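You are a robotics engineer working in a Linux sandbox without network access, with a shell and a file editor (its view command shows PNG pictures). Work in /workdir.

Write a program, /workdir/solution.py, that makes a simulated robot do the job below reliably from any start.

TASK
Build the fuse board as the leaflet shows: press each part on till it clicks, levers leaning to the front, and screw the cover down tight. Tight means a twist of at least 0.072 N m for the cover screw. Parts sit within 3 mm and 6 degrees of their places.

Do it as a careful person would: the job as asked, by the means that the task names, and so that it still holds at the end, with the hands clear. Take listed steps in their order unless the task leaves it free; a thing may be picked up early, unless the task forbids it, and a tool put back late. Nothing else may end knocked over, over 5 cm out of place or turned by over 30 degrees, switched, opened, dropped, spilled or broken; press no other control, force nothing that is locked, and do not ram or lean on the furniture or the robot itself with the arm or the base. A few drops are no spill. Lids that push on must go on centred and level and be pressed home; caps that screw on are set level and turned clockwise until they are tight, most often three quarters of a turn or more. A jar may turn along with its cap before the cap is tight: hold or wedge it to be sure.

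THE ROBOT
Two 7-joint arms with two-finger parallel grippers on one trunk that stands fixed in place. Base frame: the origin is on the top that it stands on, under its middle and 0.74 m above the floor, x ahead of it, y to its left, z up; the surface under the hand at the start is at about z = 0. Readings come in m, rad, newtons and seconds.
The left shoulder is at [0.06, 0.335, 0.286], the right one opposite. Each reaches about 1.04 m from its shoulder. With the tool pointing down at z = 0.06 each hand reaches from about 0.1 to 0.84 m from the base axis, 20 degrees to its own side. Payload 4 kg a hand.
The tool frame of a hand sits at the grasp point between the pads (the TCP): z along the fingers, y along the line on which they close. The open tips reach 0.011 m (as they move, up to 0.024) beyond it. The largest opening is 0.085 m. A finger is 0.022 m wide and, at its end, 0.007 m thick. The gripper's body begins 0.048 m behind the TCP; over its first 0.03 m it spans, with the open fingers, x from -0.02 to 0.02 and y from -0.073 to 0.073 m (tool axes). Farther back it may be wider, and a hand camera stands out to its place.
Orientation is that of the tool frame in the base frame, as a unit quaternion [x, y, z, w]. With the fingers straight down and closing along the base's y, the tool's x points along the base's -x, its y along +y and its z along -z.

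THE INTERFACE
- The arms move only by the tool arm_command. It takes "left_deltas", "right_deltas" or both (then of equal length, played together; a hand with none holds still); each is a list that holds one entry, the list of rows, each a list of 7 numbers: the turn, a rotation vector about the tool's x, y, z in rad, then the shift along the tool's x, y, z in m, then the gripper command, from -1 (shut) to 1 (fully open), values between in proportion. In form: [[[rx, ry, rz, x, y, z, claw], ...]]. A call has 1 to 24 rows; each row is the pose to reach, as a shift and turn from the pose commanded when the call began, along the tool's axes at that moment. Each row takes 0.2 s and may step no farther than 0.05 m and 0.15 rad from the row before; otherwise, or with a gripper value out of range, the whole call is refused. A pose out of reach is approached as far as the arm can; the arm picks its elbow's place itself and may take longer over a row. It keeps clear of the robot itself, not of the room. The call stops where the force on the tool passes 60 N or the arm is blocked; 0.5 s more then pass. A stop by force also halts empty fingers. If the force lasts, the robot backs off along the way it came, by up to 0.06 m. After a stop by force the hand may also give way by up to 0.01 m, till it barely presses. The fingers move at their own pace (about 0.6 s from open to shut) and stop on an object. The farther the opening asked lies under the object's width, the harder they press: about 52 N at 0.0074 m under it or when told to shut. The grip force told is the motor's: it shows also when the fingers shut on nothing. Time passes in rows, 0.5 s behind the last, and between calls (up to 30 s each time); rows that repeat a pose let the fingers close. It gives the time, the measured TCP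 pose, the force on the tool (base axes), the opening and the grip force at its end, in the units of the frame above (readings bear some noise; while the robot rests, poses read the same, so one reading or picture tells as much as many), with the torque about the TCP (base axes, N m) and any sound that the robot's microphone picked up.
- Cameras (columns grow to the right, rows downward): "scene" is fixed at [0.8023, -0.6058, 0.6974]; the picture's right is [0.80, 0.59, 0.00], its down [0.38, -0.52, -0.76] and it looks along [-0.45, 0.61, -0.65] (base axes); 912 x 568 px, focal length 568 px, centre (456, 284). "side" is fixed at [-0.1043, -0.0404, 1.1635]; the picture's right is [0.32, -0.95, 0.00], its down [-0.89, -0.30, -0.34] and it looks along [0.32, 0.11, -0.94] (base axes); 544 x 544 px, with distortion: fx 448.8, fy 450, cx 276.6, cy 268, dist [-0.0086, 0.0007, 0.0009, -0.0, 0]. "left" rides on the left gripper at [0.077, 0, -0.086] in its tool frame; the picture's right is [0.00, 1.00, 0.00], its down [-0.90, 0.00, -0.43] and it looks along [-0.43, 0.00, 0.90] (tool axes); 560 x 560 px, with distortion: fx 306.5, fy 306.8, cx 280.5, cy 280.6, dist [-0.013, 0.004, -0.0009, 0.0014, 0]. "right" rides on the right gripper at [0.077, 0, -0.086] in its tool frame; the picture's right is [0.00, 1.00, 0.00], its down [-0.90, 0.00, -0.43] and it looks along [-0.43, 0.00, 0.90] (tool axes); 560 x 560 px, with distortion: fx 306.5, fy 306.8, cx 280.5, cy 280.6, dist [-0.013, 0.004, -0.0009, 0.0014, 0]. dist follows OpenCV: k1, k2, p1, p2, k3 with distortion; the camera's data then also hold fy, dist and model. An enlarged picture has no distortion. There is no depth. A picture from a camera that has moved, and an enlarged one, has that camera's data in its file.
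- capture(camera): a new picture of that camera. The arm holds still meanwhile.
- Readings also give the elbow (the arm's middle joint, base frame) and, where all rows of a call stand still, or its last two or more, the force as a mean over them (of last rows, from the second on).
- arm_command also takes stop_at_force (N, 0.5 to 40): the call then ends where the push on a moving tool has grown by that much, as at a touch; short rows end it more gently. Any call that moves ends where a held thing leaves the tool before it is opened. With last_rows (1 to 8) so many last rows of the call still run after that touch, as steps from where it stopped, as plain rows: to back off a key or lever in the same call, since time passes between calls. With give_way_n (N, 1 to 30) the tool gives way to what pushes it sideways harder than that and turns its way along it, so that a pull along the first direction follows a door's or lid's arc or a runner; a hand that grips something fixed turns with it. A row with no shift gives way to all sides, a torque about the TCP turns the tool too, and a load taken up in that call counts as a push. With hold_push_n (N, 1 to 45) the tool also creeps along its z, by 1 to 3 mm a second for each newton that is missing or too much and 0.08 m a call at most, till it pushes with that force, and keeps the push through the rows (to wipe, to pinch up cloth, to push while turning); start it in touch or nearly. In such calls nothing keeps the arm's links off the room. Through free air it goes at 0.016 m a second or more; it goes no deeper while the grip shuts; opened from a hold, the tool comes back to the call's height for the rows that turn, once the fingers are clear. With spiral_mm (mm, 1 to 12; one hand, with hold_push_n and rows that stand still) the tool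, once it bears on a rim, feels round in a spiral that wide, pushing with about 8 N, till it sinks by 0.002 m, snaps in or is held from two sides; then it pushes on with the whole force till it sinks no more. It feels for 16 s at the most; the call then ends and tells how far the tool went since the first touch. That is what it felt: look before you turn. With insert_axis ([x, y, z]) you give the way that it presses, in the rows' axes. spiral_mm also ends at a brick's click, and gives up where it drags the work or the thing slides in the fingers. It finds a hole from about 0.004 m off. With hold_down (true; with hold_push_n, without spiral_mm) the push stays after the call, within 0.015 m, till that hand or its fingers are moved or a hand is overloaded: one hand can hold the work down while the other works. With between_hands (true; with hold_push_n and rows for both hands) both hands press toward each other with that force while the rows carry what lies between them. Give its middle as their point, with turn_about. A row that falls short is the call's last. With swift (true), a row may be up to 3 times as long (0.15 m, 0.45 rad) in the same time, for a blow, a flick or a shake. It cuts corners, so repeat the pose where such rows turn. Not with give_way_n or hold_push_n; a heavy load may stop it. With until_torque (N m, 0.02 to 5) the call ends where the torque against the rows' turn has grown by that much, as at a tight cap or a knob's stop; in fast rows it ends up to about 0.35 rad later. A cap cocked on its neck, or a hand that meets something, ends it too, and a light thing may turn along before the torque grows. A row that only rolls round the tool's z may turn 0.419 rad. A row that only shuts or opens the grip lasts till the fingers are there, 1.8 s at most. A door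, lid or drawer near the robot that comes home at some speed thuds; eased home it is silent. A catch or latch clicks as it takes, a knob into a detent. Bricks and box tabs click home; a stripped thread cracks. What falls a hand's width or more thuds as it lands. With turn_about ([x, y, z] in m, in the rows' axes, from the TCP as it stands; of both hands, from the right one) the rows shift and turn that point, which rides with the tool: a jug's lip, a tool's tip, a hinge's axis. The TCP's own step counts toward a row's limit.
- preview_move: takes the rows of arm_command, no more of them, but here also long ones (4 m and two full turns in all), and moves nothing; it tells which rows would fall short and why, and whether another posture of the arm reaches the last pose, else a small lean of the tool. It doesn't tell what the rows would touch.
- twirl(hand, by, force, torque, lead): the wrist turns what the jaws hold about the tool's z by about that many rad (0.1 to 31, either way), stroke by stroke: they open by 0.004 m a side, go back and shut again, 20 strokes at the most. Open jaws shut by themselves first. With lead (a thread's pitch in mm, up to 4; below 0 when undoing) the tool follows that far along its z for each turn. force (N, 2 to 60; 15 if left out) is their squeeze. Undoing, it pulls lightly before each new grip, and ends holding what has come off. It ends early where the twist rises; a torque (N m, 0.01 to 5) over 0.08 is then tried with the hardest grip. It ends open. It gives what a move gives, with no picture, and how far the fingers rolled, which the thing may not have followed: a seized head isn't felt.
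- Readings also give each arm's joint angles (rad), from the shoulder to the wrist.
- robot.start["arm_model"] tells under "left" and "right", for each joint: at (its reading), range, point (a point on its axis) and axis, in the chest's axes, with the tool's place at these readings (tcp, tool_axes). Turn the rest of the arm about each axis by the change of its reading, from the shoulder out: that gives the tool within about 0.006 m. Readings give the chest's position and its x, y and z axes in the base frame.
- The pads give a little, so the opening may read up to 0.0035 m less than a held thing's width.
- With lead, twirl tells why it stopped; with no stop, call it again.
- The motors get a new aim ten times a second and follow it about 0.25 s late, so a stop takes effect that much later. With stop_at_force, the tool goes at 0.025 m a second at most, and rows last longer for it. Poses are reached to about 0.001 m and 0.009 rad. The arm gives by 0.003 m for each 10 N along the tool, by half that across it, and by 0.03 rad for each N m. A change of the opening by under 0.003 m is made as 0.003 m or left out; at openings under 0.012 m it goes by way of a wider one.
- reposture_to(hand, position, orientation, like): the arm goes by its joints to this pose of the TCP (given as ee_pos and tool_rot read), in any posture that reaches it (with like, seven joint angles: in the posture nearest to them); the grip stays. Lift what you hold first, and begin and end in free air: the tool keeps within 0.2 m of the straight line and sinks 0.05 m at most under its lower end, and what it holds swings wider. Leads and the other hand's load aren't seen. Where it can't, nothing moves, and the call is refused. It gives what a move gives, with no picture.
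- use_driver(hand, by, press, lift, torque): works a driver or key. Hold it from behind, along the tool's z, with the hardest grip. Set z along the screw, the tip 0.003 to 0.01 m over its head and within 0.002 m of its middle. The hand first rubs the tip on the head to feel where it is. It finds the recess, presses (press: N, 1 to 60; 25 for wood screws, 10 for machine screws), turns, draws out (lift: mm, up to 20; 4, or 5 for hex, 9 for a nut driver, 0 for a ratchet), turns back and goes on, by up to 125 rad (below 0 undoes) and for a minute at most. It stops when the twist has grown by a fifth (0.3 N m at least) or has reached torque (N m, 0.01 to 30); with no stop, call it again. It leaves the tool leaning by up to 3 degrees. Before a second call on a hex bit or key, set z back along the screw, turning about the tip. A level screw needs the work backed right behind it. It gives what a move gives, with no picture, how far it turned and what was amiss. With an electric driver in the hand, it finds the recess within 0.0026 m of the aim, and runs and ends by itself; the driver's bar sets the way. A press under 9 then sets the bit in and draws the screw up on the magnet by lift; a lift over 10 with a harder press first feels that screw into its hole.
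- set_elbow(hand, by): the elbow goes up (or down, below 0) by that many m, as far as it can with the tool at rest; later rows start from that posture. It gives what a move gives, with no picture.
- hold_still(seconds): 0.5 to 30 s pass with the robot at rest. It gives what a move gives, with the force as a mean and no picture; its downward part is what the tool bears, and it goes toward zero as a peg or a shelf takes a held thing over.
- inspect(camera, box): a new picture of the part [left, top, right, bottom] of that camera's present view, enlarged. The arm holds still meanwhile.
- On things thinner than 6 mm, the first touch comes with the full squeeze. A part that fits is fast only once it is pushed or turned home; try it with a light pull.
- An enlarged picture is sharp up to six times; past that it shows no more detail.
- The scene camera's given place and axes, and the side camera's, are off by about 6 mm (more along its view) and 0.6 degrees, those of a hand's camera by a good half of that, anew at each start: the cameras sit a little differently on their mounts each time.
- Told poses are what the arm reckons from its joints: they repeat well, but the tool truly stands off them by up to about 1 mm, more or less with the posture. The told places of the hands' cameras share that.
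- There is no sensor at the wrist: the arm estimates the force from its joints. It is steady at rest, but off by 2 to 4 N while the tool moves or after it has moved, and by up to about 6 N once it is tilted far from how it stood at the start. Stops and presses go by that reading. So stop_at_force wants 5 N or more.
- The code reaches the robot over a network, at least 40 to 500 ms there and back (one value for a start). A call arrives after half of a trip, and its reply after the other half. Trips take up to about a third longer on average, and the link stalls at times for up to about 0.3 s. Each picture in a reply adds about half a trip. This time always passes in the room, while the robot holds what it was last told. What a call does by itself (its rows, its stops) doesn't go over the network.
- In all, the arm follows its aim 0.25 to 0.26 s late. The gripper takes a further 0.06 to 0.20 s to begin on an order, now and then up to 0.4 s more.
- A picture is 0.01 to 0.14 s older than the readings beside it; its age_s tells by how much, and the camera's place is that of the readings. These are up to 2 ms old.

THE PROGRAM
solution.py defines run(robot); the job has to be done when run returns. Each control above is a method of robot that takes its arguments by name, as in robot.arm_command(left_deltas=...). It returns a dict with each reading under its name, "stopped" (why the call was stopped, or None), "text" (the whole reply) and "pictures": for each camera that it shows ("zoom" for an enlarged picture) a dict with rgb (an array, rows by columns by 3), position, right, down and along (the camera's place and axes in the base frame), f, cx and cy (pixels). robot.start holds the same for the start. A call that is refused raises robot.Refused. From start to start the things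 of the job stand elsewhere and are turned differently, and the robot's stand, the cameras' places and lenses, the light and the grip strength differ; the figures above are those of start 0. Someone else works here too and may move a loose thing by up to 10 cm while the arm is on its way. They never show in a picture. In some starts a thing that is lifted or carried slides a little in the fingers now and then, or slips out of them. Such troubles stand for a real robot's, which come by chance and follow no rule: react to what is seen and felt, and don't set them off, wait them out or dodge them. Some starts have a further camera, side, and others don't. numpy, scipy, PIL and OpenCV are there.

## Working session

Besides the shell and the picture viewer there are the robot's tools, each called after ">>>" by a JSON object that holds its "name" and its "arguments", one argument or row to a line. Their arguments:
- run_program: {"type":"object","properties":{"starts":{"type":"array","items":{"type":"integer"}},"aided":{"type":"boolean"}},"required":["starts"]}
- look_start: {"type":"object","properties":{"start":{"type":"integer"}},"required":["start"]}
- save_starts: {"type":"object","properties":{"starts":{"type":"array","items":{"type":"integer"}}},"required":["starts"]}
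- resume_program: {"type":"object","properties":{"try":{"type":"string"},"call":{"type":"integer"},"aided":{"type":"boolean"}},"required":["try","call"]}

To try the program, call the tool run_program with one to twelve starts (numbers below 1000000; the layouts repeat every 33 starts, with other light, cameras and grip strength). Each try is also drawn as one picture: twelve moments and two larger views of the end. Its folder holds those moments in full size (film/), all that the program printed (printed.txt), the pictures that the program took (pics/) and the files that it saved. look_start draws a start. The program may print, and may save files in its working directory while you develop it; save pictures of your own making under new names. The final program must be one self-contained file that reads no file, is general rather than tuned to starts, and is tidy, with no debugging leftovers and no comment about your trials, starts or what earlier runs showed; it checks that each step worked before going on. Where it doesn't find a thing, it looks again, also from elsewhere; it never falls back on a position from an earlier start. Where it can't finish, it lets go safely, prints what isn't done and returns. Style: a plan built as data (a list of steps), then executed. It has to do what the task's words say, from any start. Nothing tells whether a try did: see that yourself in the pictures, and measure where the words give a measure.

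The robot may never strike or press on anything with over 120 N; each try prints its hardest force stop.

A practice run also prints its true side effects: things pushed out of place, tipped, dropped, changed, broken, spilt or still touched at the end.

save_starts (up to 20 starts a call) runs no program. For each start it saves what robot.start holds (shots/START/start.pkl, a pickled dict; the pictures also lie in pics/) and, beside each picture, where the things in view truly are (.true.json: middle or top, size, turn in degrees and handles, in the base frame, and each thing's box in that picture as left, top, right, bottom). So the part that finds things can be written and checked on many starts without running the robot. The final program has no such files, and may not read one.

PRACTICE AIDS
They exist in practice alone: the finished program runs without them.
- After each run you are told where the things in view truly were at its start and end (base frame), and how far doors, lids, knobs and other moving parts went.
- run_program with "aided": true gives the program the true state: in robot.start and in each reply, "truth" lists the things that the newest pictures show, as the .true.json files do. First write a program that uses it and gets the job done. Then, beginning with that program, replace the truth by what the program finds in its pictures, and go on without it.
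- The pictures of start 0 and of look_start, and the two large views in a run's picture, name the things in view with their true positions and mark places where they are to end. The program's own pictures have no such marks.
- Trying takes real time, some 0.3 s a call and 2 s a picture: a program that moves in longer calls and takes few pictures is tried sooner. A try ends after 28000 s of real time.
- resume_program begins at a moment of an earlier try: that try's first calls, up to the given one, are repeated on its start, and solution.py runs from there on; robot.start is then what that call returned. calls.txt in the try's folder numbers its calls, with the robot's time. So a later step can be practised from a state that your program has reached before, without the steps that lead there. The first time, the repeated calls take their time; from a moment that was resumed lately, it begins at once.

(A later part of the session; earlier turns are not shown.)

```bash
cd /workdir && sed -n '/STEP 14/,$p' runs/063_start434/trace.txt | cut -c1-200 | head -130
```

```text
[753 1391s] ## STEP 14 set a screw in the left hole
[754 1411s]   l mv 11  [538.8 352.1 435.2] F [0.1 0.9 1.6] op 63.2 g 0.1 q [-0.2  0.1 -0.3  1.4  0.3  1.2 -0.7]
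[755 1413s]   l mv 5  [622.6 448.1 535. ] F [0.6 0.1 0.8] op 63.2 g 0.1
[756 1416s]   r mv 11  [228.  298.5 105.1] F [-0.8  0.6  0.1] op 22.1 g 0.0 q [ 1.3  1.  -0.1  0.9  0.1  1.2 -0.1]
[756 1416s]   approach 1.4s ('right', 9, 0.0, 0)
[757 1416s]   look right 156
[758 1416s]   look right 157
[758 1416s]   sight first screw 0.86
[759 1418s]   r mv 1  [225.  298.3 104.7] F [-0.4 -0.6  0.5] op 22.1 g 0.1
[760 1422s]   r mv 16 {'stop_at_force': 9} [224.2 298.5  44. ] F [ 0.7  0.  -0.2] op 22.1 g 0.1
[761 1424s]   r mv 2  [224.2 298.4  43.8] F [ 0.7  0.2 -0.4] op 9.1 g 57.3
[762 1426s]   r mv 5  [223.6 297.6 104.6] F [-0.6 -0.6 -0.1] op 8.8 g 57.9
[763 1426s]   look right 158
[764 1428s]   r mv 8  [315.8 208.5 146.1] F [-1.1 -0.3 -0.1] op 8.8 g 57.5 q [ 1.   0.8 -0.3  1.1  0.3  1.2  0.8]
[765 1428s]   look right 159
[766 1428s]   look right 160
[766 1428s]   centre [-1.2  0.2  0. ] 0.93
[767 1430s]   r mv 2  [315.2 208.3 118. ] F [-1.  -1.6  1.1] op 8.8 g 57.9
[768 1437s]   r mv 2 {'hold_push_n': 8, 'spiral_mm': 6, 'insert_axis': [-0.005460188788225821, -0.0014709732606640572, 0.9999840111602107]} [315.1 208.1 102. ] F [ 0.3 -0.4  1.5] op 8.8 g 58.2 Tz 0.09
[769 1438s]   r mv 2  [315.1 208.1 101.8] F [ 0.1 -0.5  1.4] op 15.7 g 0.1
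[770 1440s]   r mv 4  [315.  207.6 162.2] F [ 0.2 -1.6 -1.5] op 15.7 g 0.2
[771 1440s]   look right 161
[771 1440s]   centre [-0.6 -0.7  0. ] 0.66
[771 1440s] ## STEP 15 set a screw in the right hole
[772 1460s]   r mv 12  [242.8 315.9 115.2] F [-0.9 -1.8  0.2] op 22.4 g 0.1 q [ 1.1  1.1 -0.6  0.7  0.5  1.4  2.1]
[773 1461s]   r mv 4  [225.1 341.3 104.3] F [ 0.2 -1.6  0.3] op 22.4 g 0.1
[773 1461s]   approach 2.9s ('right', 9, 0.0, 0)
[774 1461s]   look right 162
[775 1461s]   look right 163
[775 1461s]   sight second screw 0.72
[776 1463s]   r mv 1  [225.5 341.3 104.7] F [ 0.4 -1.4  0.4] op 22.4 g 0.0
[777 1467s]   r mv 16 {'stop_at_force': 9} [225.5 341.6  44.4] F [ 0.3 -0.2 -0.7] op 22.4 g 0.1
[778 1468s]   r mv 2  [224.7 342.4  44.9] F [ 0.6 -1.   1.8] op 8.8 g 57.5
[779 1470s]   r mv 5  [224.8 341.7 105.1] F [-0.5 -0.2 -1.1] op 8.8 g 57.4
[780 1470s]   look right 164
[781 1474s]   r mv 12  [330.   51.6 153.8] F [-0.4 -1.4 -1.2] op 8.8 g 36.2 q [ 0.7  0.6 -0.4  1.7  0.3  0.9  1.3]
[782 1475s]   r mv 4  [315.4 -38.6 146.2] F [-0.6 -0.6 -0.3] op 0.8 g 50.3
[782 1475s] ##   the second screw is no longer held as it was
[783 1476s]   l mv 2  [622.4 447.2 535.4] F [0.1 0.4 0.4] op 63.2 g 0.1
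[784 1477s]   r mv 2  [315.3 -38.2 146.2] F [-0.5 -0.5 -0.3] op 0.8 g 50.6
[785 1479s]   r mv 2  [315.3 -38.2 146.1] F [-0.6 -0.7 -0.3] op 85.1 g 0.0
[786 1482s]   r mv 12  [ 508.8 -299.   391.3] F [-0.3 -1.6 -0.9] op 85.1 g 0.0 q [ 0.   0.   0.   1.7 -0.1  1.1  0.7]
[787 1484s]   r mv 8  [ 622.4 -447.9  536. ] F [-1.6 -1.6 -0.9] op 85.1 g 0.1 q [-0.1  0.2  0.2  1.  -0.1  1.3  0. ]
[788 1488s]   l mv 10  [350.6 352.9 238.1] F [ 1.8 -1.2  1.2] op 63.2 g 0.0 q [-0.3  0.3 -0.3  1.9  0.1  1.3 -0.9]
[789 1489s]   l mv 4  [267.6 323.6 148.3] F [-0.3 -2.8 -0.4] op 63.2 g 0.1
[790 1489s]   look left 165
[790 1489s]   centre [-2.4 -1.   0. ] 0.22
[791 1492s]   l mv 11  [255.4 388.5 129.9] F [-1.1 -3.7  0.8] op 63.2 g 0.1 q [-0.7  0.5  0.1  2.1 -0.4  1.2 -1.5]
[792 1495s]   l mv 9  [245.8 435.7 118.9] F [ 1.  -1.6  1.5] op 63.2 g 0.2 q [-0.8  0.5  0.4  2.3 -0.6  1.  -1.9]
[793 1495s]   look left 166
[793 1495s]   centre [ 0.8 -2.4  0. ] 0.23
[794 1499s]   l mv 11  [234.1 387.8 125.1] F [-1.1 -0.7  0.9] op 63.2 g 0.1 q [-0.7  0.5  0.1  2.2 -0.3  1.  -1.1]
[795 1502s]   l mv 11  [231.6 372.  133.9] F [-0.8 -3.4  0.6] op 63.2 g 0.1 q [-0.6  0.5 -0.3  2.2  0.   1.1 -0.3]
[796 1504s]   l mv 11  [259.5 362.7 144.3] F [ 1.6 -1.6  0.2] op 63.2 g 0.0 q [-0.5  0.5 -0.7  2.1  0.3  1.2  0.4]
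[797 1506s]   l mv 3  [268.3 359.7 147.8] F [ 0.1 -3.1  1.6] op 63.2 g 0.2
[798 1506s]   look left 167
[798 1506s]   centre [-1.4  1.   0. ] 0.19
[799 1509s]   l mv 11  [546.1 430.7 453.5] F [-0.5  0.1  1.1] op 63.2 g 0.1 q [-0.7  0.2 -0.6  1.2  0.1  1.4  0.2]
[800 1510s]   l mv 4  [621.8 448.9 536.1] F [ 0.4 -1.4  0.3] op 63.2 g 0.0
[801 1514s]   r mv 11  [ 410.1 -147.2  298. ] F [-0.7 -1.3 -0.1] op 85.1 g 0.1 q [ 0.4  0.4 -0.   1.5 -0.   1.5 -0.5]
[802 1515s]   r mv 5  [334.1 -37.3 212.7] F [ 0.6 -0.7  0.7] op 85.1 g 0.2
[803 1515s]   look right 168
[803 1515s]   centre [-0.9 -0.2  0. ] 0.21
[804 1519s]   r mv 12  [314.4 -26.2 213.3] F [0.1 0.5 1.3] op 85.1 g 0.0 q [ 0.8  0.6 -0.4  1.4  0.4  1.6  0.2]
[805 1520s]   r mv 6  [305.5 -21.8 212.6] F [-0.7 -1.2 -0.3] op 85.1 g 0.0
[806 1520s]   look right 169
[806 1520s]   centre [ 0.8 -2.2  0. ] 0.29
[807 1524s]   r mv 12  [320.  -36.7 211.4] F [-0.5  0.5  0.6] op 85.1 g 0.0 q [ 0.6  0.6 -0.2  1.4  0.   1.6 -0.3]
[808 1527s]   r mv 10  [331.7 -47.3 213. ] F [-0.7 -0.4 -0.2] op 85.1 g 0.1 q [ 0.5  0.5 -0.   1.7 -0.4  1.3 -0.9]
[809 1527s]   look right 170
[809 1527s]   centre [-0.7  0.   0. ] 0.22
[810 1530s]   r mv 11  [347.7 -46.5 210.8] F [-0.6 -0.4 -0.1] op 85.1 g 0.1 q [ 0.3  0.5 -0.3  1.6 -0.2  1.2  0.3]
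[811 1533s]   r mv 11  [366.1 -43.1 212.7] F [-1.3 -1.  -0.4] op 85.1 g 0.1 q [ 0.2  0.5 -0.6  1.6  0.1  1.2  1.4]
[812 1535s]   r mv 8  [379.9 -38.6 216.7] F [-1.4 -1.2 -0.6] op 85.1 g 0.1 q [ 0.2  0.6 -0.8  1.6  0.3  1.3  2.1]
[813 1535s]   look right 171
[813 1535s]   find 3.0s second screw:0.43@[325.4 -55.1  80.6]
[814 1535s]   look right 172
[815 1542s]   r mv 11  [350.5 -56.4 200.3] F [ 0.6 -0.6  1.6] op 85.1 g 0.1 q [ 0.3  0.5 -0.5  1.6  0.   1.2  1. ]
[816 1545s]   r mv 11  [340.2 -59.7 200.2] F [-1.  -1.6 -0.1] op 85.1 g 0.1 q [ 0.4  0.5 -0.2  1.7 -0.2  1.2 -0.1]
[817 1548s]   r mv 12  [351.5 -53.  210.7] F [-0.7 -2.3 -1.2] op 85.1 g 0.0 q [ 0.5  0.5  0.1  1.7 -0.5  1.2 -1.3]
[818 1548s]   look right 173
[818 1548s]   find 3.3s second screw:NONE
[819 1554s]   r mv 10  [ 545.8 -335.8  443.3] F [-1.  -0.4  0.8] op 85.1 g 0.0 q [ 0.2  0.2  0.2  1.2  0.   1.4 -0.5]
[820 1556s]   r mv 5  [ 622.6 -447.8  535.2] F [-0.8 -1.4 -0.2] op 85.1 g 0.0
[821 1560s]   l mv 11  [405.1 161.4 284.2] F [-0.8  0.5 -0.9] op 63.2 g 0.1 q [-0.2  0.1 -0.8  1.9  0.2  1.  -0.3]
[822 1561s]   l mv 4  [343.4  82.6 216.7] F [0.6 1.1 0.9] op 63.2 g 0.0
[823 1561s]   look left 174
[823 1561s]   find 3.1s second screw:NONE
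[824 1566s]   l mv 6  [368.8 -94.2 217.7] F [-0.1  0.3  1.1] op 63.2 g 0.0
[825 1566s]   look left 175
[825 1566s]   find 3.5s second screw:0.37@[326.2 -55.9  80.6]
[826 1566s]   look left 176
[827 1574s]   l mv 11  [346.4 -58.5 214.8] F [ 1.1 -1.   0.5] op 63.2 g 0.1 q [ 0.3  0.6 -1.2  1.8  1.   1.   0.6]
[828 1576s]   l mv 10  [328.4 -29.3 211.6] F [ 0.3 -1.1  0.9] op 63.2 g 0.0 q [-0.   0.7 -1.5  2.1  1.3  0.9  1.5]
[829 1576s]   look left 177
[829 1576s]   find 3.4s second screw:NONE
[830 1584s]   l mv 9  [263.6  48.6 215.7] F [-1.4 -1.3  0.2] op 63.2 g 0.1 q [-0.   0.7 -1.4  1.8  0.6  1.3  1.6]
[831 1584s]   look left 178
[831 1584s]   find 2.6s second screw:0.44@[257.8  68.1  87. ]
[832 1584s]   look left 179
[833 1590s]   l mv 11  [243.2  92.1 185. ] F [-0.1 -1.6  0.9] op 63.2 g 0.0 q [ 0.2  0.6 -0.9  1.8  0.3  1.3  0.6]
[834 1592s]   l mv 11  [258.3  79.9 205.9] F [ 2.2 -2.3 -1. ] op 63.2 g 0.1 q [ 0.3  0.5 -0.6  1.7 -0.   1.3 -0.5]
[835 1594s]   l mv 4  [272.4  68.3 219.3] F [ 1.4  0.2 -0.8] op 63.2 g 0.1
[836 1594s]   look left 180
[836 1594s]   find 2.4s second screw:NONE
[837 1600s]   l mv 11  [530.5 346.1 452.5] F [ 0.1 -1.2 -1.5] op 63.2 g 0.2 q [-0.1  0.2 -0.2  1.3  0.1  1.4 -0.2]
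[838 1601s]   l mv 5  [622.5 448.7 534.7] F [ 0.7 -0.3  1.1] op 63.2 g 0.0
[839 1604s]   r mv 12  [ 526.  -240.2  369.2] F [-0.4 -2.3 -0.4] op 85.1 g 0.0 q [ 0.1  0.2 -0.1  1.5 -0.   1.2  1.1]
[840 1607s]   r mv 12  [ 321.2 -146.9  241. ] F [ 0.1 -1.6  0.9] op 85.1 g 0.0 q [ 0.2  0.2 -0.4  1.9 -0.   1.1  2.2]
[841 1609s]   r mv 4  [ 264.8 -150.1  217.8] F [ 0.8 -1.2  0.1] op 85.1 g 0.1
[842 1609s]   look right 181
[842 1609s]   find 2.3s second screw:NONE
[843 1614s]   r mv 11  [ 475.1 -197.5  326. ] F [-0.8 -0.8 -0.3] op 85.1 g 0.0 q [ 0.1  0.2 -0.1  1.6 -0.   1.2  1.5]
[844 1617s]   r mv 11  [ 607.2 -368.7  476.1] F [-0.2 -1.4 -1.3] op 85.1 g 0.1 q [ 0.   0.2  0.2  1.2 -0.1  1.3  0.4]
[845 1619s]   r mv 5  [ 623.4 -447.9  535. ] F [-1.5 -1.3 -0.7] op 85.1 g 0.0
[846 1623s]   l mv 10  [559.3 142.9 272.2] F [ 0.5 -0.9  0.2] op 63.2 g 0.0 q [ 0.1  0.4 -0.4  1.5  0.2  1.1 -0.1]
[847 1624s]   l mv 3  [543.3  81.2 216.6] F [ 0.6 -0.5 -0.6] op 63.2 g 0.1
[848 1624s]   look left 182
[848 1624s]   find 2.5s second screw:NONE
[849 1630s]   l mv 12  [480.3 145.4 216.6] F [ 1.7 -1.2  0.5] op 63.2 g 0.0 q [ 0.5  0.4  0.   1.6  0.1  1.1 -1.5]
[850 1633s]   l mv 10  [431.1 193.9 217. ] F [ 0.7  0.1 -0.8] op 63.2 g 0.0 q [ 0.6  0.4  0.3  1.7 -0.   1.2 -2.4]
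[851 1633s]   look left 183
[851 1633s]   find 3.1s second screw:0.42@[548.3  70.7  18.6]
[852 1633s]   look left 184
[853 1640s]   l mv 11  [466.3 175.  191.6] F [2.1 0.9 1.3] op 63.2 g 0.0 q [ 0.5  0.5 -0.   1.7  0.3  1.1 -1.4]
[854 1643s]   l mv 11  [500.3 131.8 170.5] F [ 1.3 -1.3  0.2] op 63.2 g 0.0 q [ 0.5  0.6 -0.3  1.6  0.6  1.1 -0.3]
[855 1646s]   l mv 11  [521.8  73.1 149.5] F [0.9 1.2 1. ] op 63.2 g 0.0 q [ 0.5  0.7 -0.5  1.6  0.9  1.1  0.7]
[856 1646s]   look left 185
[856 1646s]   find 2.0s second screw:NONE
[857 1652s]   l mv 11  [583.6 302.3 385.1] F [-0.5  1.5 -1.9] op 63.2 g 0.0 q [-0.1  0.2 -0.3  1.5  0.3  1.   0.4]
```

```bash
cd /workdir && grep "^\[131\|^\[134" runs/063_start431/trace.txt | cut -c150-900; cat src/h_pilot.py src/f_arm.py
```

```text
 as far as the arm can: row 1 (row 1: the arm would meet the other arm; short by 0.005 m and 0.035 rad)

 as far as the arm can: row 1 (row 1: the arm would meet the other arm; short by 0.029 m and 0.122 rad)



# ---------------------------------------------------------------- moving about

ALL_ROUND = np.arange(12) * 30 * DEG
WATCH_DISTANCE = 0.28


def sight_lines(tilt, count):
    """Directions all round that are tilt degrees off the vertical."""
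    return spin(Z, np.arange(count) * 2 * math.pi / count) @ spin(Y, tilt * DEG) @ -Z


def eye_pose(eye, target, heading):
    """The tool pose from which the hand's camera, on the side of heading, sees target well clear of the fingers."""
    ahead = unit(np.subtract(target, eye))
    side = unit(np.cross(ahead, (math.cos(heading), math.sin(heading), 0)))
    return pose(eye, np.column_stack([np.cross(side, ahead), side, ahead])) @ turn(Y * 8 * DEG) @ pose(-CAMERA)


class Pilot:
    """Takes the arms along planned routes, one at a time."""

    def __init__(self, planner):
        self.planner = planner
        self.trails = {arm: [] for arm in planner.arms}

    def drive(self, arm, goal, then=()):
        """Tells whether there was a route."""
        if (rows := self.planner.route(arm, goal, then)) is None:
            return False
        if len(rows) > 6:
            self.trails[arm] = [*rows[-2::-1], arm.pose]
        arm.run(rows)
        return True

    def retrace(self, arm):
        """Backs out of a tight place by the way that the arm came."""
        trail, self.trails[arm] = self.trails[arm], []
        if trail and gap(arm.pose, trail[0])[0] < 0.05:
            arm.run([*line(arm.pose, trail[0], 0.02), *trail])

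    def park(self, arm):
        """Takes an arm up and aside, and straightens out its joints if they have wound up."""
        goal = arm.chain.tool(arm.parked)
        if gap(arm.pose, goal)[0] > 0.02 and not self.drive(arm, goal):
            self.retrace(arm)
            if not self.drive(arm, goal):
                arm.rise(max(goal[2, 3] - 0.04 - arm.pose[2, 3], 0))
        if np.abs(arm.q - arm.parked).max() > 0.7 and arm.pose[2, 3] > goal[2, 3] - 0.1:
            arm.reposture(goal, arm.parked)

    def travel(self, arm, goal, then=(), alone=True):
        """Brings the tool to goal, the other arm out of the way first. Tells whether there was a route."""
        arm.errand = goal
        if alone:
            self.park(self.planner.other(arm))
        if self.drive(arm, goal, then):
            return True
        self.park(arm)
        if not (arrived := self.drive(arm, goal, then)):
            arm.shunned.append((goal, math.inf))
        return arrived

    def aim(self, arms, target, distance, sights, headings=ALL_ROUND, busy=()):
        """Brings one of the arms' cameras to see target along the best of the (direction, cost). Gives that arm, or None."""
        planner, bodies = self.planner, self.planner.bodies() + list(busy)
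        tools = np.array([eye_pose(target - distance * sight, target, heading) for sight, _ in sights for heading in headings])
        roomy = planner.room(gripper_shape(FULL_OPENING), tools, bodies, 0.03) >= 0.03
        tools, costs = tools[roomy], np.repeat([cost for _, cost in sights], len(headings))[roomy]
        ranks = sorted((cost, i, k) for i, arm in enumerate(arms) for cost, k in planner.ranked(arm, tools, costs))
        reachable = ((arms[i], tools[k]) for _, i, k in ranks[:150] if planner.reaches(arms[i], tools[k:k + 1], busy=busy))
        return next((arm for arm, tool in itertools.islice(reachable, 3) if self.travel(arm, tool, alone=not busy)), None)

    def overlook(self, arms, target, distance, headings=ALL_ROUND):
        """The same, from above."""
        sights = [(-Z, 0.0)] + [(sight, tilt / 40) for tilt in (20, 40) for sight in sight_lines(tilt, 8)]
        return self.aim(arms, target, distance, sights, headings)

    def watch(self, worker, at, marks):
        """Brings the idle arm's camera to see points on the worker's load at a pose, from where the worker's own can't judge them."""
        tool, target = at @ worker.grip.pose, marks.mean(0)
        along = worker.chain.follow(worker.q, line(worker.pose, tool, 0.02))
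        down = [(gripper_shape(worker.grip.width + SLACK), tool), *worker.links(worker.q if along is None else along[-1], PADDING)]
        own, bodies = unit(target - apply(tool, CAMERA)), self.planner.bodies(worker.load) + down
        sights = [(sight, 5 * (1 - in_sight(target - WATCH_DISTANCE * sight, marks, bodies).mean())
                   + 2 * (sight @ tool[:3, 0]) ** 2 + 2 * (sight @ own) ** 2) for tilt in (35, 50, 65) for sight in sight_lines(tilt, 16)]
        helper = self.planner.other(worker)
        helper.claw = FULL_OPENING
        return self.aim([helper], target, WATCH_DISTANCE, sights, busy=[*worker.bodies(PADDING), *down, (worker.load.shape, at)])


# ---------------------------------------------------------------- one arm of the robot

ROW_SHIFT, ROW_TURN = 0.042, 0.13
CALL_SHIFT, CALL_TURN = 0.45, 1.5   # beyond these, the rows of one call get too inexact
PARKED = np.array([12 * DEG, 0.25, 0, 1.0, 0, 1.3, 0])
PADDING = 12                        # mm round an arm's links, out of which the robot keeps its other arm
GIVE = 0.3 * MM                     # how far the arm gives for each newton


class Snag(Exception):
    """Something went otherwise than planned; the step can be taken up again from how things now stand."""


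class Stuck(Exception):
    """The job can't be finished."""


class Arm:
    def __init__(self, robot, side):
        self.robot, self.side = robot, side
        start = robot.start
        self.chain = Chain(start["arm_model"][side], pose(start["chest position"], np.array(start["chest axes"]).T))
        self.shapes = {padding: link_shapes(self.chain, padding) for padding in (0, PADDING)}
        self.outward = np.sign(self.chain.shoulder[1])
        self.parked = PARKED * self.chain.signs * np.where(np.arange(7) == 0, self.outward, 1)
        self.mount = np.zeros(6)
        self.load = self.grip = None
        self.errand, self.shunned = None, []    # where it was last sent; and (pose, cost) where that went wrong
        self.claw, self.heard = FULL_OPENING, ""
        self.read(start)
        self.lens = start["pictures"][side]
        axes = np.column_stack([self.lens[name] for name in ("right", "down", "along")])
        self.camera = inv(self.pose) @ pose(self.lens["position"], Rotation.from_matrix(axes).as_matrix())

    def read(self, reply):
        self.pose = pose(reply[self.side + "_ee_pos"], Rotation.from_quat(reply[self.side + "_tool_rot"]).as_matrix())
        self.q = np.array(reply[self.side + "_joint angles"])
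        self.force, self.torque = np.array(reply[self.side + "_ft_force"]), np.array(reply[self.side + "_wrist_torque"])
        self.opening, self.squeeze = reply[self.side + "_opening"] / MM, reply[self.side + "_gripper_force"]
        self.heard += str(reply.get("heard") or "")
        if self.load:
            self.load.pose = self.pose @ inv(self.grip.pose)
        return reply

    def call(self, control, **arguments):
        try:
            return self.read(getattr(self.robot, control)(**arguments))
        except self.robot.Refused as refusal:
            raise Snag(f"{control} was refused: {refusal}") from refusal

    def hold(self, thing, grip):
        self.load, self.grip = thing, grip
        if thing:
            thing.pose = self.pose @ inv(grip.pose)

    @property
    def pads(self):
        """The tool's frame, moved to where the pads hold."""
        return self.pose @ shift(z=(fingertip(self.grip.width) - 8) * MM)

    def grips(self, grip):
        """Whether the fingers press on something that is as wide as a grip."""
        return self.squeeze > 8 and -4.5 < self.opening - grip.width < 3

    def links(self, q, padding=0):
        """The arm's links as bodies, for one posture or for many."""
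        frames = self.chain.links(q)
        return list(zip(self.shapes[padding], (np.eye(4), *(frames[..., joint, :, :] for joint in (1, 3, 5)))))

    def bodies(self, padding=0):
        return [(gripper_shape(round(np.clip(self.opening, 0, FULL_OPENING))), self.pose), *self.links(self.q, padding)]

    def step(self, steps, **options):
        """One call, with a row for each step from the present aim. Tells why it was stopped on the way, if it was."""
        rows = np.array([[*rotvec(step), *step[:3, 3], 2 * self.claw / FULL_OPENING - 1] for step in steps])
        return self.call("arm_command", **{self.side + "_deltas": [rows.tolist()]}, **options)["stopped"]

    def play(self, poses, **options):
        """The same through any number of poses."""
        stopped, poses = None, list(poses)
        while poses and not stopped:
            poses[:1] = line(self.pose, poses[0], ROW_SHIFT + 3 * MM, ROW_TURN + 0.008)
            near = list(itertools.takewhile(lambda T: np.all(np.less(gap(self.pose, T), (CALL_SHIFT, CALL_TURN))), poses[:24]))
            stopped = self.step(inv(self.pose) @ np.array(near), **options)
            if not stopped and np.any(np.greater(gap(self.pose, near[-1]), (0.02, 0.1))):
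                stopped = "it fell short"
            poses = poses[len(near):]
        return stopped

    def run(self, poses):
        """A move through free air, which has to arrive."""
        for rows in (poses, poses[-1:]):
            if stopped := self.play(rows):
                raise Snag(f"the {self.side} arm was stopped: {stopped}")
            if np.all(np.less(gap(self.pose, poses[-1]), (4 * MM, 0.04))):
                return
        raise Snag(f"the {self.side} arm fell short")

    def trim(self, goal):
        """Works off what the joints' friction leaves of a move, unless something is in the way."""
        resting = self.force
        for _ in range(4):
            if np.abs(self.pose - goal)[:2, 3].max() > 0.35 * MM and np.linalg.norm(self.force - resting) < 5:
                self.play([goal])

    def go(self, goal, step=0.025):
        self.run(line(self.pose, goal, step))

    def feel(self, goal, force, step=4 * MM):
        """Moves toward goal slowly. Tells whether the tool met something on the way."""
        return bool(self.play(line(self.pose, goal, step), stop_at_force=force))

    def bear(self, push, resting, place=None):
        """Shifts the aim so that the force on the tool, over what it read at rest, comes nearer to a push straight down on a place."""
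        stray = 0 if place is None else (self.pose[:3, 3] - place) * (1, 1, 0)
        self.play([pose((self.force - resting - push * Z) * GIVE - 0.7 * stray) @ self.pose])

    def ease(self, resting):
        """Lets a downward push go, without leaving the place."""
        for _ in range(6):
            if self.force[2] - resting[2] > 4:
                self.bear(0, resting)

    def seek(self, force, width):
        """Presses straight down, and feels round in a spiral where it doesn't sink."""
        self.play([self.pose] * 2, hold_push_n=force, spiral_mm=width, insert_axis=(-self.pose[2, :3]).tolist())

    def roll(self, angle, **options):
        """Turns the load clockwise about its own z, as seen from above."""
        angles = np.linspace(0, angle, math.ceil(abs(angle) / 0.14) + 1)[1:]
        return self.step([inv(self.grip.pose) @ turn(-Z * each) @ self.grip.pose for each in angles], **options)

    def rise(self, height):
        """Goes straight up, also from where it presses on something."""
        self.play(line(self.pose, raised(self.pose, height), 0.015))

    def set_claw(self, opening):
        self.claw = min(opening, FULL_OPENING)
        self.play([self.pose] * 2)

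    def reposture(self, goal, posture):
        self.call("reposture_to", hand=self.side, position=goal[:3, 3].tolist(), like=posture.tolist(),
                  orientation=Rotation.from_matrix(goal[:3, :3]).as_quat().tolist())

    def picture(self, point=None, span=0.0):
        """A new picture of the hand's camera: whole, or enlarged to a span on each side of a point."""
        if point is None:
            return self.robot.capture(camera=self.side)["pictures"][self.side]
        whole = View(self.lens, self.pose @ self.camera, self.mount)
        half = np.clip(span / whole.grain(point), whole.size / 12, whole.size / 2)
        middle = np.clip(whole.project(point), half, whole.size - half)
        return self.robot.inspect(camera=self.side, box=[round(v) for v in (*middle - half, *middle + half)])["pictures"]["zoom"]
```

```bash
cd /workdir && cat src/g_planner.py src/b_chain.py
```

```text
# ---------------------------------------------------------------- planning

HOVER = 0.06                        # how far above a grip the hand arrives and leaves
STANDOFF = 0.075                    # the same, along the tool, where two hands meet
SNUG, ROOMY = 1.0 * MM, 18 * MM
SETBACK = 1.0                       # what it costs to go again where things went wrong
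DETOUR = 2.5                        # what it costs to change the grip on the way
SLACK = 7                           # mm by which the fingers open to let go in a tight place
MEETING_ROOM = np.array([[0.28, -0.2, 0.16], [0.5, 0.2, 0.36]])


@dataclass
class Berth:
    """Where a thing is to go."""
    poses: list                     # any of these will do
    way: np.ndarray                 # the offsets from it by which the thing comes, from the top down
    lean: float                     # how far the tool may lean there
    roll: float = 0.0               # how far the thing has to be turned there; one that isn't turned is let go
    spares: list = ()               # poses to fall back on where the thing doesn't sit in the hand quite as planned

    def path(self, at, grip):
        """The tool's poses as it brings the thing to one of the berth's."""
        rolled = [at @ turn(-Z * angle) @ grip.pose for angle in np.arange(0.25, self.roll + 0.25, 0.25)]
        return np.array([*through([pose(offset) @ at @ grip.pose for offset in (*self.way, np.zeros(3))]), *rolled])


@dataclass
class Meeting:
    pose: np.ndarray                # of the thing, in the air
    grip: Grip                      # of the hand that takes it


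def through(corners, step=0.012):
    return np.concatenate([corners[:1], *(line(A, B, step) for A, B in itertools.pairwise(corners))])


def from_above(tool):
    """Whether the fingers point down enough, and shut level enough, to work on the bench."""
    return tool[2, 2] < -0.4 and abs(tool[2, 1]) < 0.4


def workable(rest, grip):
    """Whether a grip suits a thing that lies on the bench in a certain way."""
    return from_above(tool := rest @ grip.pose) and gripper_shape(grip.width).lowest(tool) > 0


def resting_grip(thing, grip):
    """Whether a thing in a grip can be set down in one of the ways in which it usually lies."""
    return any(from_above(rest @ grip.pose) for rest in thing.rests)


def descent(tool):
    return through([raised(tool, HOVER), tool])


def advance(tool):
    return through([tool @ shift(z=-STANDOFF), tool])


def sweep(chain, knots):
    """The tool's poses, half a row apart, as the joints go evenly from knot to knot and pause at each."""
    poses, shares = [], np.linspace(0, 1, 60)
    for a, b in itertools.pairwise(knots):
        dense = chain.tool(a + shares[:, None] * (b - a))
        shifts = np.linalg.norm(np.diff(dense[:, :3, 3], axis=0), axis=1) / ROW_SHIFT
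        turns = np.linalg.norm(np.diff(dense[:, :3, :3], axis=0), axis=(1, 2)) / math.sqrt(2) / ROW_TURN
        progress = np.cumsum([0, *np.maximum(shifts, turns) + 1e-9])
        even = np.interp(np.linspace(0, progress[-1], 2 * math.ceil(progress[-1]) + 1)[1:], progress, shares)
        poses += list(chain.tool(a + np.append(even, [1, 1])[:, None] * (b - a)))
    return np.array(poses)


def straight(corners):
    """The same along straight lines."""
    poses = []
    for A, B in itertools.pairwise(corners):
        count = 2 * len(line(A, B, ROW_SHIFT, ROW_TURN))
        poses += [between(A, B, min(1, (i + 1) / count)) for i in range(count + 2)]
    return np.array(poses)


class Planner:
    """Knows what stands where, and finds grips, places and routes that touch nothing."""

    def __init__(self, arms, box, things, fixtures):
        self.arms, self.box, self.things, self.fixtures = arms, box, things, fixtures
        self.floor = 0.0            # the hands stay above it
        self.bench = None           # the sides of an area that is known to be bench
        self.care = 1.0             # the share of the usual distances that is kept; less where nothing else will do
        self.random = np.random.default_rng(0)

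    def other(self, arm):
        return self.arms[1 - self.arms.index(arm)]

    def bodies(self, *without):
        return self.fixtures + [(thing.bulk or thing.shape, thing.pose) for thing in self.things
                                if thing.pose is not None and thing not in without and not (thing.nest and thing.nest[0] in without)]

    def room(self, shape, poses, bodies, limit):
        return np.minimum(shape.clearance(poses, bodies, limit), shape.lowest(poses) - self.floor)

    @staticmethod
    def links_clear(arm, postures, bodies, room):
        """Whether the links keep clear of the bodies, and the hand and wrist of their own arm."""
        foot, (upper, frames), fore, wrist = arm.links(postures)
        gaps = [shape.clearance(at, bodies, room) for shape, at in ((upper, frames), fore, wrist)] + [wrist[0].lowest(wrist[1])]
        for shape, at in (wrist, (gripper_shape(60), arm.chain.tool(postures))):
            gaps += [shape.clearance(at, [foot], room), shape.clearance(np.linalg.inv(frames) @ at, [(upper, np.eye(4))], room)]
        return np.min(gaps) >= room

    def stance(self, arm, path, bodies, easy=False):
        """Postures in which the arm can go along a short path, or None. Easy ones are well away from the joints' ends."""
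        postures, costs = (values[0] for values in arm.chain.postures(path[:1]))
        for k in np.argsort(costs)[:1 if easy else 5]:
            if np.isfinite(costs[k]) and (along := arm.chain.follow(arm.chain.settle(postures[k], path[0]), path)) is not None:
                if arm.chain.room(along).min() > 0.3 * easy and self.links_clear(arm, along[[0, -1]], bodies, 20 * MM * self.care):
                    return along
        return None

    def reaches(self, arm, path, *without, busy=(), easy=False):
        """Whether an arm can go along a short path, with the other one parked or where it is busy."""
        other = self.other(arm)
        busy = busy or other.links(other.parked, PADDING)
        return gripper_shape(60).clearance(path[[0, -1]], busy, ROOMY).min() > 10 * MM * self.care \
            and self.stance(arm, path, self.bodies(*without) + busy, easy) is not None

    @staticmethod
    def ranked(arm, tools, costs):
        """The reachable ones of many tool poses as (cost, index), the easiest first."""
        if not len(tools):
            return []
        costs = costs + arm.chain.postures(tools)[1].min(1) + 2.5 * (1 + tools[:, 2, 2])
        for T, cost in arm.shunned:
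            costs[(np.abs(tools - T)[:, :2, 3].max(1) < 0.03) & (np.abs(tools - T)[:, :3, :3].max((1, 2)) < 0.3)] += cost
        return [(costs[k], k) for k in np.argsort(costs) if np.isfinite(costs[k])]

    # ------------------------------------------------------------ taking and setting down

    def fits(self, arm, thing, at, grip):
        """What it costs, for want of room or of strength, to take or leave a thing at a pose; infinite where it can't be done."""
        tool, bodies = at @ grip.pose, self.bodies(thing)
        wide, shut, path = gripper_shape(grip.ready), gripper_shape(grip.width), descent(tool)
        doubt = 2 * SNUG if grip is arm.grip and not thing.small else 0        # of a grip that has been measured
        if min(shut.lowest(tool), wide.lowest(tool), wide.clearance(path, [(thing.shape, at)], 2 * SNUG).min() + doubt) < SNUG:
            return math.inf
        room = min(wide.clearance(path, bodies, ROOMY).min(), shut.clearance(tool[None], bodies, ROOMY).min())
        if room < SNUG * (1 if thing.small else 2.5 * self.care) or not self.reaches(arm, path, thing):
            return math.inf
        return 0.6 * (1 - room / ROOMY) ** 2 + arm.chain.burden(tool, thing.mass)

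    def everyway(self, thing):
        """All (arm, grip, cost) that there are for a thing."""
        return [(arm, grip, grip.cost) for arm in self.arms for grip in thing.grips]

    def holds(self, thing, at, choices):
        """Those of the (arm, grip, cost) that can take a thing at a pose, about the best first."""
        queue = []
        for arm in self.arms:
            own = [(grip, cost) for who, grip, cost in choices if who is arm and from_above(at @ grip.pose)]
            tools = at @ np.array([grip.pose for grip, _ in own]).reshape(-1, 4, 4)
            queue += [(cost, id(arm), k, False, arm, own[k][0]) for cost, k in self.ranked(arm, tools, [cost for _, cost in own])]
        while queue:
            queue.sort()
            cost, *order, checked, arm, grip = queue.pop(0)
            if checked:
                yield arm, grip, cost
            elif np.isfinite(extra := self.fits(arm, thing, at, grip)):
                queue.append((cost + extra, *order, True, arm, grip))

    def docking(self, arm, thing, grip, berth):
        """The cost of bringing a thing in a grip to its berth, and the pose it then has; None where it can't be done."""
        targets = np.array([T for T in berth.poses if (T @ grip.pose)[2, 2] < -math.cos(berth.lean)]).reshape(-1, 4, 4)
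        bodies = self.bodies(thing)
        for cost, k in self.ranked(arm, targets @ grip.pose, 0.0):
            tool, path = targets[k] @ grip.pose, berth.path(targets[k], grip)
            if self.room(gripper_shape(grip.width), path, bodies, SNUG).min() < SNUG:
                continue
            if not berth.roll and self.room(gripper_shape(grip.width + SLACK), descent(tool), bodies, SNUG).min() < SNUG:
                continue
            if self.reaches(arm, path, thing, easy=berth.roll > 0):
                return cost + 5 * (1 + tool[2, 2]), targets[k]
        return None

    def finishers(self, thing, berth):
        """All (arm, grip, cost) with which a thing can go to its berth."""
        return [(arm, grip, grip.cost + found[0]) for arm in self.arms for grip in thing.grips
                if (found := self.docking(arm, thing, grip, berth))]

    def spots(self, thing, rest):
        """Free poses on the bench, as an array."""
        near = self.bodies(thing) + [arm.links(arm.q)[0] for arm in self.arms]
        places = grid(*(np.arange(low, high, 0.035) for low, high in BENCH.T), [0])
        places = places[(places[:, :2] @ self.bench[:, :2].T + self.bench[:, 2]).max(1) < 0]
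        places = places[np.min([shape.distance(apply(inv(T), places + 0.01 * Z)) for shape, T in near], axis=0) > 0.04]
        poses = np.array([pose(place) @ spun @ rest for place in places for spun in ROUND[::2]]).reshape(-1, 4, 4)
        corners = grid(*zip(thing.shape.low, thing.shape.high)) @ poses[:, :2, :3].transpose(0, 2, 1) + poses[:, None, :2, 3]
        return poses[(corners @ self.bench[:, :2].T + self.bench[:, 2]).max((1, 2)) < 0]

    def stopover(self, arm, thing, grip, takers, reserved=()):
        """A free pose on the bench, outside reserved room, at which an arm can leave a thing for one of the takers; or None."""
        poses, costs, bodies = [], [], [*self.bodies(thing), *reserved]
        for rest in thing.rests:
            able = sorted((t for t in takers if workable(rest, t[1])), key=lambda t: t[2] + 2.5 * (rest @ t[1].pose)[2, 2])
            if able and workable(rest, grip):
                poses += list(spots := self.spots(thing, rest))
                costs += list(np.min([who.chain.postures(spots @ theirs.pose)[1].min(1) + cost for taker in self.arms
                                      for who, theirs, cost in [t for t in able if t[0] is taker][:2]], axis=0))
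        poses = np.array(poses).reshape(-1, 4, 4)
        costs = np.add(costs, 1.5 * np.linalg.norm(poses[:, :2, 3] - thing.pose[:2, 3], axis=1))
        free = (poses[k] for _, k in self.ranked(arm, poses @ grip.pose, costs)
                if thing.shape.clearance(poses[k:k + 1], bodies, 0.025)[0] >= 0.025)
        return next((at for at in itertools.islice(free, 150)
                     if self.fits(arm, thing, at, grip) < 0.1 and next(self.holds(thing, at, takers), None)), None)

    def clearings(self, arm):
        """Poses of the tool, just above the bench, with room all round for what it holds; first the place that it came from."""
        thing, hand, bodies = arm.load, gripper_shape(FULL_OPENING), self.bodies(arm.load)
        tips = gripper_shape(arm.grip.width)
        places = self.spots(thing, UPRIGHT)
        if thing.seen:
            origin = apply(thing.seen.pose, thing.shape.middle) * (1, 1, 0)
            if np.linalg.norm(thing.middle[:2] - origin[:2]) < 0.03:
                yield raised(arm.pose, 3 * MM - tips.lowest(arm.pose))
            places = np.concatenate([places, pose(origin) @ np.array([turn(Z * yaw_of(thing.seen.pose)) @ spun for spun in ROUND[::6]])])
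        tools = raised(places @ turn(X * math.pi), tips.high[2] + 3 * MM)
        ranks = self.ranked(arm, tools, 3 * np.linalg.norm(tools[:, :2, 3] - arm.pose[:2, 3], axis=1))
        for margin, (_, k) in itertools.product((0.04, 0.008), ranks):
            load = tools[k] @ inv(arm.grip.pose)
            load = raised(load, -thing.shape.lowest(load))
            if min(2 * hand.clearance(tools[k:k + 1], bodies, margin)[0], thing.shape.clearance(load[None], bodies, margin)[0]) >= margin:
                if self.reaches(arm, descent(tools[k]), thing):
                    yield tools[k]

    def passers(self, thing, finishers):
        """All (arm, grip, cost) with which a thing can be set down for one of the finishers; failing those, handed to one."""
        rests = [rest for rest in thing.rests if any(workable(rest, grip) for _, grip, _ in finishers)]
        return [hold for hold in self.everyway(thing) if any(workable(rest, hold[1]) for rest in rests)] \
            or [(arm, grip, cost) for arm, grip, cost in self.everyway(thing)
                if any(who is not arm and self.compatible(grip, theirs, 4 * SNUG) for who, theirs, _ in finishers)]

    @staticmethod
    def compatible(one, two, room):
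        """Whether each of two hands can come to its grip on a thing, and leave it, while the other one holds."""
        gaps = (gripper_shape(moving.ready).clearance(advance(moving.pose), [(gripper_shape(still.width), still.pose)], room)
                for moving, still in ((one, two), (two, one)))
        return all(along.min() >= room for along in gaps)

    def meeting(self, giver, thing, grip, takers):
        """How the other arm can take a thing over in the air in one of the takers' grips; or None."""
        taker, hand = self.other(giver), gripper_shape(grip.ready)
        options = [(theirs, cost) for who, theirs, cost in sorted(takers, key=lambda t: t[2])
                   if who is taker and self.compatible(grip, theirs, 4 * SNUG)][:4]
        if thing.small or not options:
            return None
        count, bodies = 1500, self.bodies(thing)
        poses = np.tile(np.eye(4), (count, 1, 1))
        poses[:, :3, :3], poses[:, :3, 3] = Rotation.random(count, self.random).as_matrix(), self.random.uniform(*MEETING_ROOM, (count, 3))
        poses = poses @ pose(-thing.shape.middle)
        poses = poses[(poses @ grip.pose)[:, 2, 2] < -0.1]
        costs = giver.chain.postures(poses @ grip.pose)[1].min(1) + 2.5 * (poses @ grip.pose)[:, 2, 2] + 3 * poses[:, 2, 3]
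        costs += self.box.shape.beyond(apply(inv(self.box.pose), poses[:, :3, 3] * (1, 1, 0))) < 0.04
        ranks = sorted((cost, k, i) for i, (theirs, own) in enumerate(options)
                       for cost, k in self.ranked(taker, poses @ theirs.pose, costs + own))
        for _, k, i in ranks[:60]:
            theirs = options[i][0]
            leaving, coming = advance(poses[k] @ grip.pose)[::-1], advance(poses[k] @ theirs.pose)
            if min(self.room(shape, at, bodies, 0.04).min() for shape, at in
                   ((hand, leaving), (gripper_shape(theirs.ready), coming), (thing.shape, poses[k:k + 1]))) < 0.04:
                continue
            if (along := self.stance(giver, leaving, bodies + [(gripper_shape(theirs.width), coming[-1])])) is not None:
                if self.stance(taker, coming, bodies + giver.links(along[0], PADDING) + [(hand, leaving[0])]) is not None:
                    return Meeting(poses[k], theirs)
        return None

    def first_holds(self, thing, finishers):
        """Arms and grips to take a thing with, the best first: those that can finish, or pass it on to one that can."""
        direct = list(itertools.islice(self.holds(thing, thing.pose, finishers), 4))
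        every = (self.holds(thing, thing.pose, [(arm, grip, grip.cost + DETOUR) for grip in thing.grips]) for arm in self.arms)
        hopeless = []
        for arm, grip, cost in heapq.merge(*(itertools.islice(holds, 6) for holds in every), key=lambda hold: hold[2]):
            while direct and direct[0][2] < cost + DETOUR / 2:
                yield direct.pop(0)[:2]
            if self.meeting(arm, thing, grip, finishers) or self.stopover(arm, thing, grip, finishers) is not None:
                yield arm, grip
            else:
                hopeless.append((arm, grip))
        yield from [hold[:2] for hold in direct] + hopeless

    def blockers(self, thing):
        """Loose parts that keep the hands from a thing, alone or with a second one; each with the room that a hand needs there."""
        parts = [other for other in self.things
                 if other.loose and other.part and not other.small and other is not thing and other.pose is not None]
        near = sorted(parts, key=lambda other: np.linalg.norm(other.middle - thing.middle) - other.shape.radius)[:4]
        for gone in (*itertools.combinations(near, 1), *itertools.permutations(near, 2)):
            without = copy(self)
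            without.things = [kept for kept in self.things if kept not in gone]
            for _, grip, _ in itertools.islice(without.holds(thing, thing.pose, self.everyway(thing)), 1):
                yield gone[0], [(gripper_shape(FULL_OPENING), thing.pose @ grip.pose)]

    # ------------------------------------------------------------ routes

    def route(self, arm, goal, then=()):
        """Rows that take the tool to goal in a posture from which it can go on along then; or None."""
        chain, hand = arm.chain, gripper_shape(round(max(arm.opening, arm.claw)))
        moving = [(hand, np.eye(4))] + ([(arm.load.shape, inv(arm.grip.pose))] if arm.load else [])
        bodies = self.bodies(arm.load) + self.other(arm).bodies(PADDING)
        postures, costs = (values[0] for values in chain.postures(goal[None]))
        order = np.argsort(costs + 0.04 * ((postures - arm.q) ** 2).sum(1))
        ends = (chain.settle(postures[k], goal) for k in order if np.isfinite(costs[k]))
        ends = list(itertools.islice((end for end in ends if chain.follow(end, np.array([goal, *then])) is not None), 3))

        def above(T, level):
            """The pose, if any, straight above T at which all that moves is as high as level."""
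            short = level - min(shape.lowest(T @ at) for shape, at in moving)
            return [raised(T, short)] if short > 0.01 else []

        def lifted(q, level, aside=(0, 0)):
            for T in above(chain.tool(q), level):
                along = chain.follow(q, line(chain.tool(q), shift(*aside) @ T, 0.04))
                yield q - 0.3 * np.eye(7)[1] * chain.signs if along is None else along[-1]

        def candidates():
            for level in (0.0, 0.13, 0.2, 0.3, 0.44):
                yield straight([arm.pose, *above(arm.pose, level), *above(goal, level), goal])
                for end in ends:
                    yield sweep(chain, [arm.q, *lifted(arm.q, level), *lifted(end, level), end])
            for end in ends * 20:
                first, last = (lifted(q, self.random.uniform(0.1, 0.35), self.random.normal(0, 0.06, 2)) for q in (arm.q, end))
                detour = [(arm.q + end + arm.parked) / 3 + self.random.normal(0, 0.4, 7)][:self.random.integers(2)]
                yield sweep(chain, [arm.q, *first, *detour, *last, end])

        def crowding(path):
            """A cost for passing close to things; infinite where it is too close."""
            rooms = np.min([self.room(shape, path @ at, bodies, ROOMY) for shape, at in moving], axis=0)
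            wanted = np.minimum(*(min(room, 4 * MM) - 2 * MM + 0.2 * np.linalg.norm((path - T)[:, :3] * (0.05, 0.05, 0.05, 1), axis=(1, 2))
                                  for T, room in ((arm.pose, rooms[0]), (goal, max(rooms[-1], 0)))))
            if np.any(rooms < np.minimum(wanted, wanted / 2).clip(max=6 * MM)):
                return math.inf
            return 3 * (np.minimum(wanted, ROOMY) - rooms).max().clip(0) / ROOMY

        best, least = None, math.inf
        for tried, path in enumerate(candidates()):
            if least < costs.min() + 0.5 + 0.05 * tried:
                break
            cost = 0.003 * len(path) + crowding(path)
            if cost < least and (along := chain.follow(arm.q, np.array([*path, *then]))) is not None:
                if (cost := cost + chain.strain(along[len(path) - 1])) < least and self.links_clear(arm, along[1::2], bodies, 8 * MM):
                    best, least = path[1::2], cost
        return best


# ---------------------------------------------------------------- kinematics of one arm

SWIVELS = np.array([0, 20, -20, 40, -40, 60, -60, 80, -80]) * DEG
LIMIT_MARGIN = 0.06
EASY_TORQUE = 30                    # N m that the shoulder bears with ease


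def spin(axis, angles):
    """Rotation matrices about one axis, for an array of angles."""
    K = np.cross(np.eye(3), axis)
    angles = np.asarray(angles)[..., None, None]
    return np.eye(3) + np.sin(angles) * K + (1 - np.cos(angles)) * K @ K


def wrap(angles):
    return (angles + math.pi) % (2 * math.pi) - math.pi


def ball_joint(R):
    """The angles about z, y and z that make up R."""
    return np.stack([np.arctan2(R[..., 1, 2], R[..., 0, 2]), np.arccos(np.clip(R[..., 2, 2], -1, 1)),
                     np.arctan2(R[..., 2, 1], -R[..., 2, 0])], -1)


class Chain:
    """The joints of an arm, re-based on the upright posture in which all of them read zero."""

    def __init__(self, model, chest):
        self.limits = np.array(model["range"])
        self.points, self.axes = apply(chest, model["point"]), unit(model["axis"]) @ chest[:3, :3].T
        self.tip = chest @ pose(model["tcp"], Rotation.from_matrix(np.array(model["tool_axes"]).T).as_matrix())
        upright = self.links(-np.array(model["at"]))
        self.points = np.array([apply(T, p) for T, p in zip(upright, self.points)])
        self.axes = np.array([T[:3, :3] @ a for T, a in zip(upright, self.axes)])
        self.tip = upright[6] @ self.tip
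        self.signs = np.sign(self.axes[np.arange(7), [2, 1, 2, 1, 2, 1, 2]])
        self.shoulder = np.array([*self.points[0, :2], self.points[1, 2]])
        self.upper, self.fore, self.hand = np.diff([*self.points[[1, 3, 5], 2], self.tip[2, 3]])

    def links(self, q):
        """How each link is displaced from the upright posture."""
        T = np.tile(np.eye(4), (*q.shape, 1, 1))
        for i, (point, axis) in enumerate(zip(self.points, self.axes)):
            R = spin(axis, q[..., i])
            T[..., i, :3, :3], T[..., i, :3, 3] = R, point - R @ point
            if i:
                T[..., i, :, :] = T[..., i - 1, :, :] @ T[..., i, :, :]
        return T

    def tool(self, q):
        return self.links(q)[..., 6, :, :] @ self.tip

    def step(self, q, goal):
        """The least joint motion that takes the tool to a nearby goal."""
        links = self.links(q)
        T = links[..., 6, :, :] @ self.tip
        axes = np.einsum("...ijk,ik->...ij", links[..., :3, :3], self.axes)
        points = np.einsum("...ijk,ik->...ij", links[..., :3, :3], self.points) + links[..., :3, 3]
        J = np.concatenate([np.cross(axes, T[..., None, :3, 3] - points), axes], -1)
        error = np.concatenate([goal[..., :3, 3] - T[..., :3, 3],
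                                np.cross(T[..., :3, :3], goal[..., :3, :3], axis=-2).sum(-1) / 2], -1)
        return q + (J @ np.linalg.solve(np.swapaxes(J, -1, -2) @ J + 1e-5 * np.eye(6), error[..., None]))[..., 0]

    def room(self, q):
        """How far the joint nearest to its end is from it."""
        return np.minimum(q - self.limits[:, 0], self.limits[:, 1] - q).min(-1)

    def follow(self, q, poses):
        """The postures that the arm takes along a dense list of poses, or None where it can't follow."""
        postures = []
        for T in poses:
            ahead = self.step(self.step(q, T), T)
            if np.abs(ahead - q).max() > 0.45 or self.room(ahead) < min(LIMIT_MARGIN, self.room(q) - 1e-3):
                return None
            postures.append(q := ahead)
        postures = np.array(postures)
        return postures if np.abs(self.tool(postures) - poses).max() < 2e-3 else None

    def postures(self, goals):
        """For each goal, postures with the elbow swung to several sides, and how awkward each one is."""
        R = goals[:, None, :3, :3] @ self.tip[:3, :3].T
        reach = goals[:, None, :3, 3] - self.hand * goals[:, None, :3, 2] - self.shoulder
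        length = np.linalg.norm(reach, axis=-1, keepdims=True)
        ahead = reach / length
        side = unit(np.cross(Z, ahead))
        out = np.cos(SWIVELS)[:, None] * np.cross(ahead, side) + np.sin(SWIVELS)[:, None] * side
        rise = np.clip((self.upper ** 2 + length ** 2 - self.fore ** 2) / (2 * self.upper * length), -1, 1)
        upper = rise * ahead + np.sqrt(1 - rise ** 2) * out
        hinge = np.cross(out, ahead)
        frame = np.stack([np.cross(hinge, upper), hinge, upper], -1)
        bend = np.arccos(np.clip((length ** 2 - self.upper ** 2 - self.fore ** 2) / (2 * self.upper * self.fore), -1, 1))
        wrist = np.swapaxes(frame @ spin(Y, bend[..., 0]), -1, -2) @ R
        q = np.concatenate([ball_joint(frame), np.broadcast_to(bend, (*frame.shape[:2], 1)), ball_joint(wrist)], -1)
        for joint in (1, 5):
            flipped = q.copy()
            flipped[..., joint] *= -1
            flipped[..., [joint - 1, joint + 1]] += math.pi
            q = np.concatenate([q, flipped], 1)
        q = wrap(q * self.signs)
        return q, np.where((self.room(q) > 2 * LIMIT_MARGIN) & (bend[..., 0] > 0.3), self.strain(q), np.inf)

    def strain(self, q):
        """A cost for joints near their ends, for a twisted upper arm or forearm, and for a long or sideways reach."""
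        room = np.minimum(q - self.limits[:, 0], self.limits[:, 1] - q)
        return (4 * (np.clip(0.5 - room, 0, None) ** 2).sum(-1) + 0.4 * q[..., 2] ** 2 + 0.15 * q[..., 4] ** 2
                + 2 * np.clip(1 - q[..., 3], 0, None) ** 2 + np.clip(np.abs(q[..., 0]) - 0.9, 0, None) ** 2)

    def burden(self, T, mass):
        """A cost for a pose of the tool at which the shoulder can barely hold up the arm and a load."""
        wrist, tool = (np.linalg.norm((point - self.shoulder)[:2]) for point in (T[:3, 3] - self.hand * T[:3, 2], T[:3, 3]))
        return max(0, (30 * wrist + (10.4 + 9.8 * mass) * tool - EASY_TORQUE) / 1.5) ** 2

    def settle(self, q, goal):
        for _ in range(4):
            q = self.step(q, goal)
        return q
```

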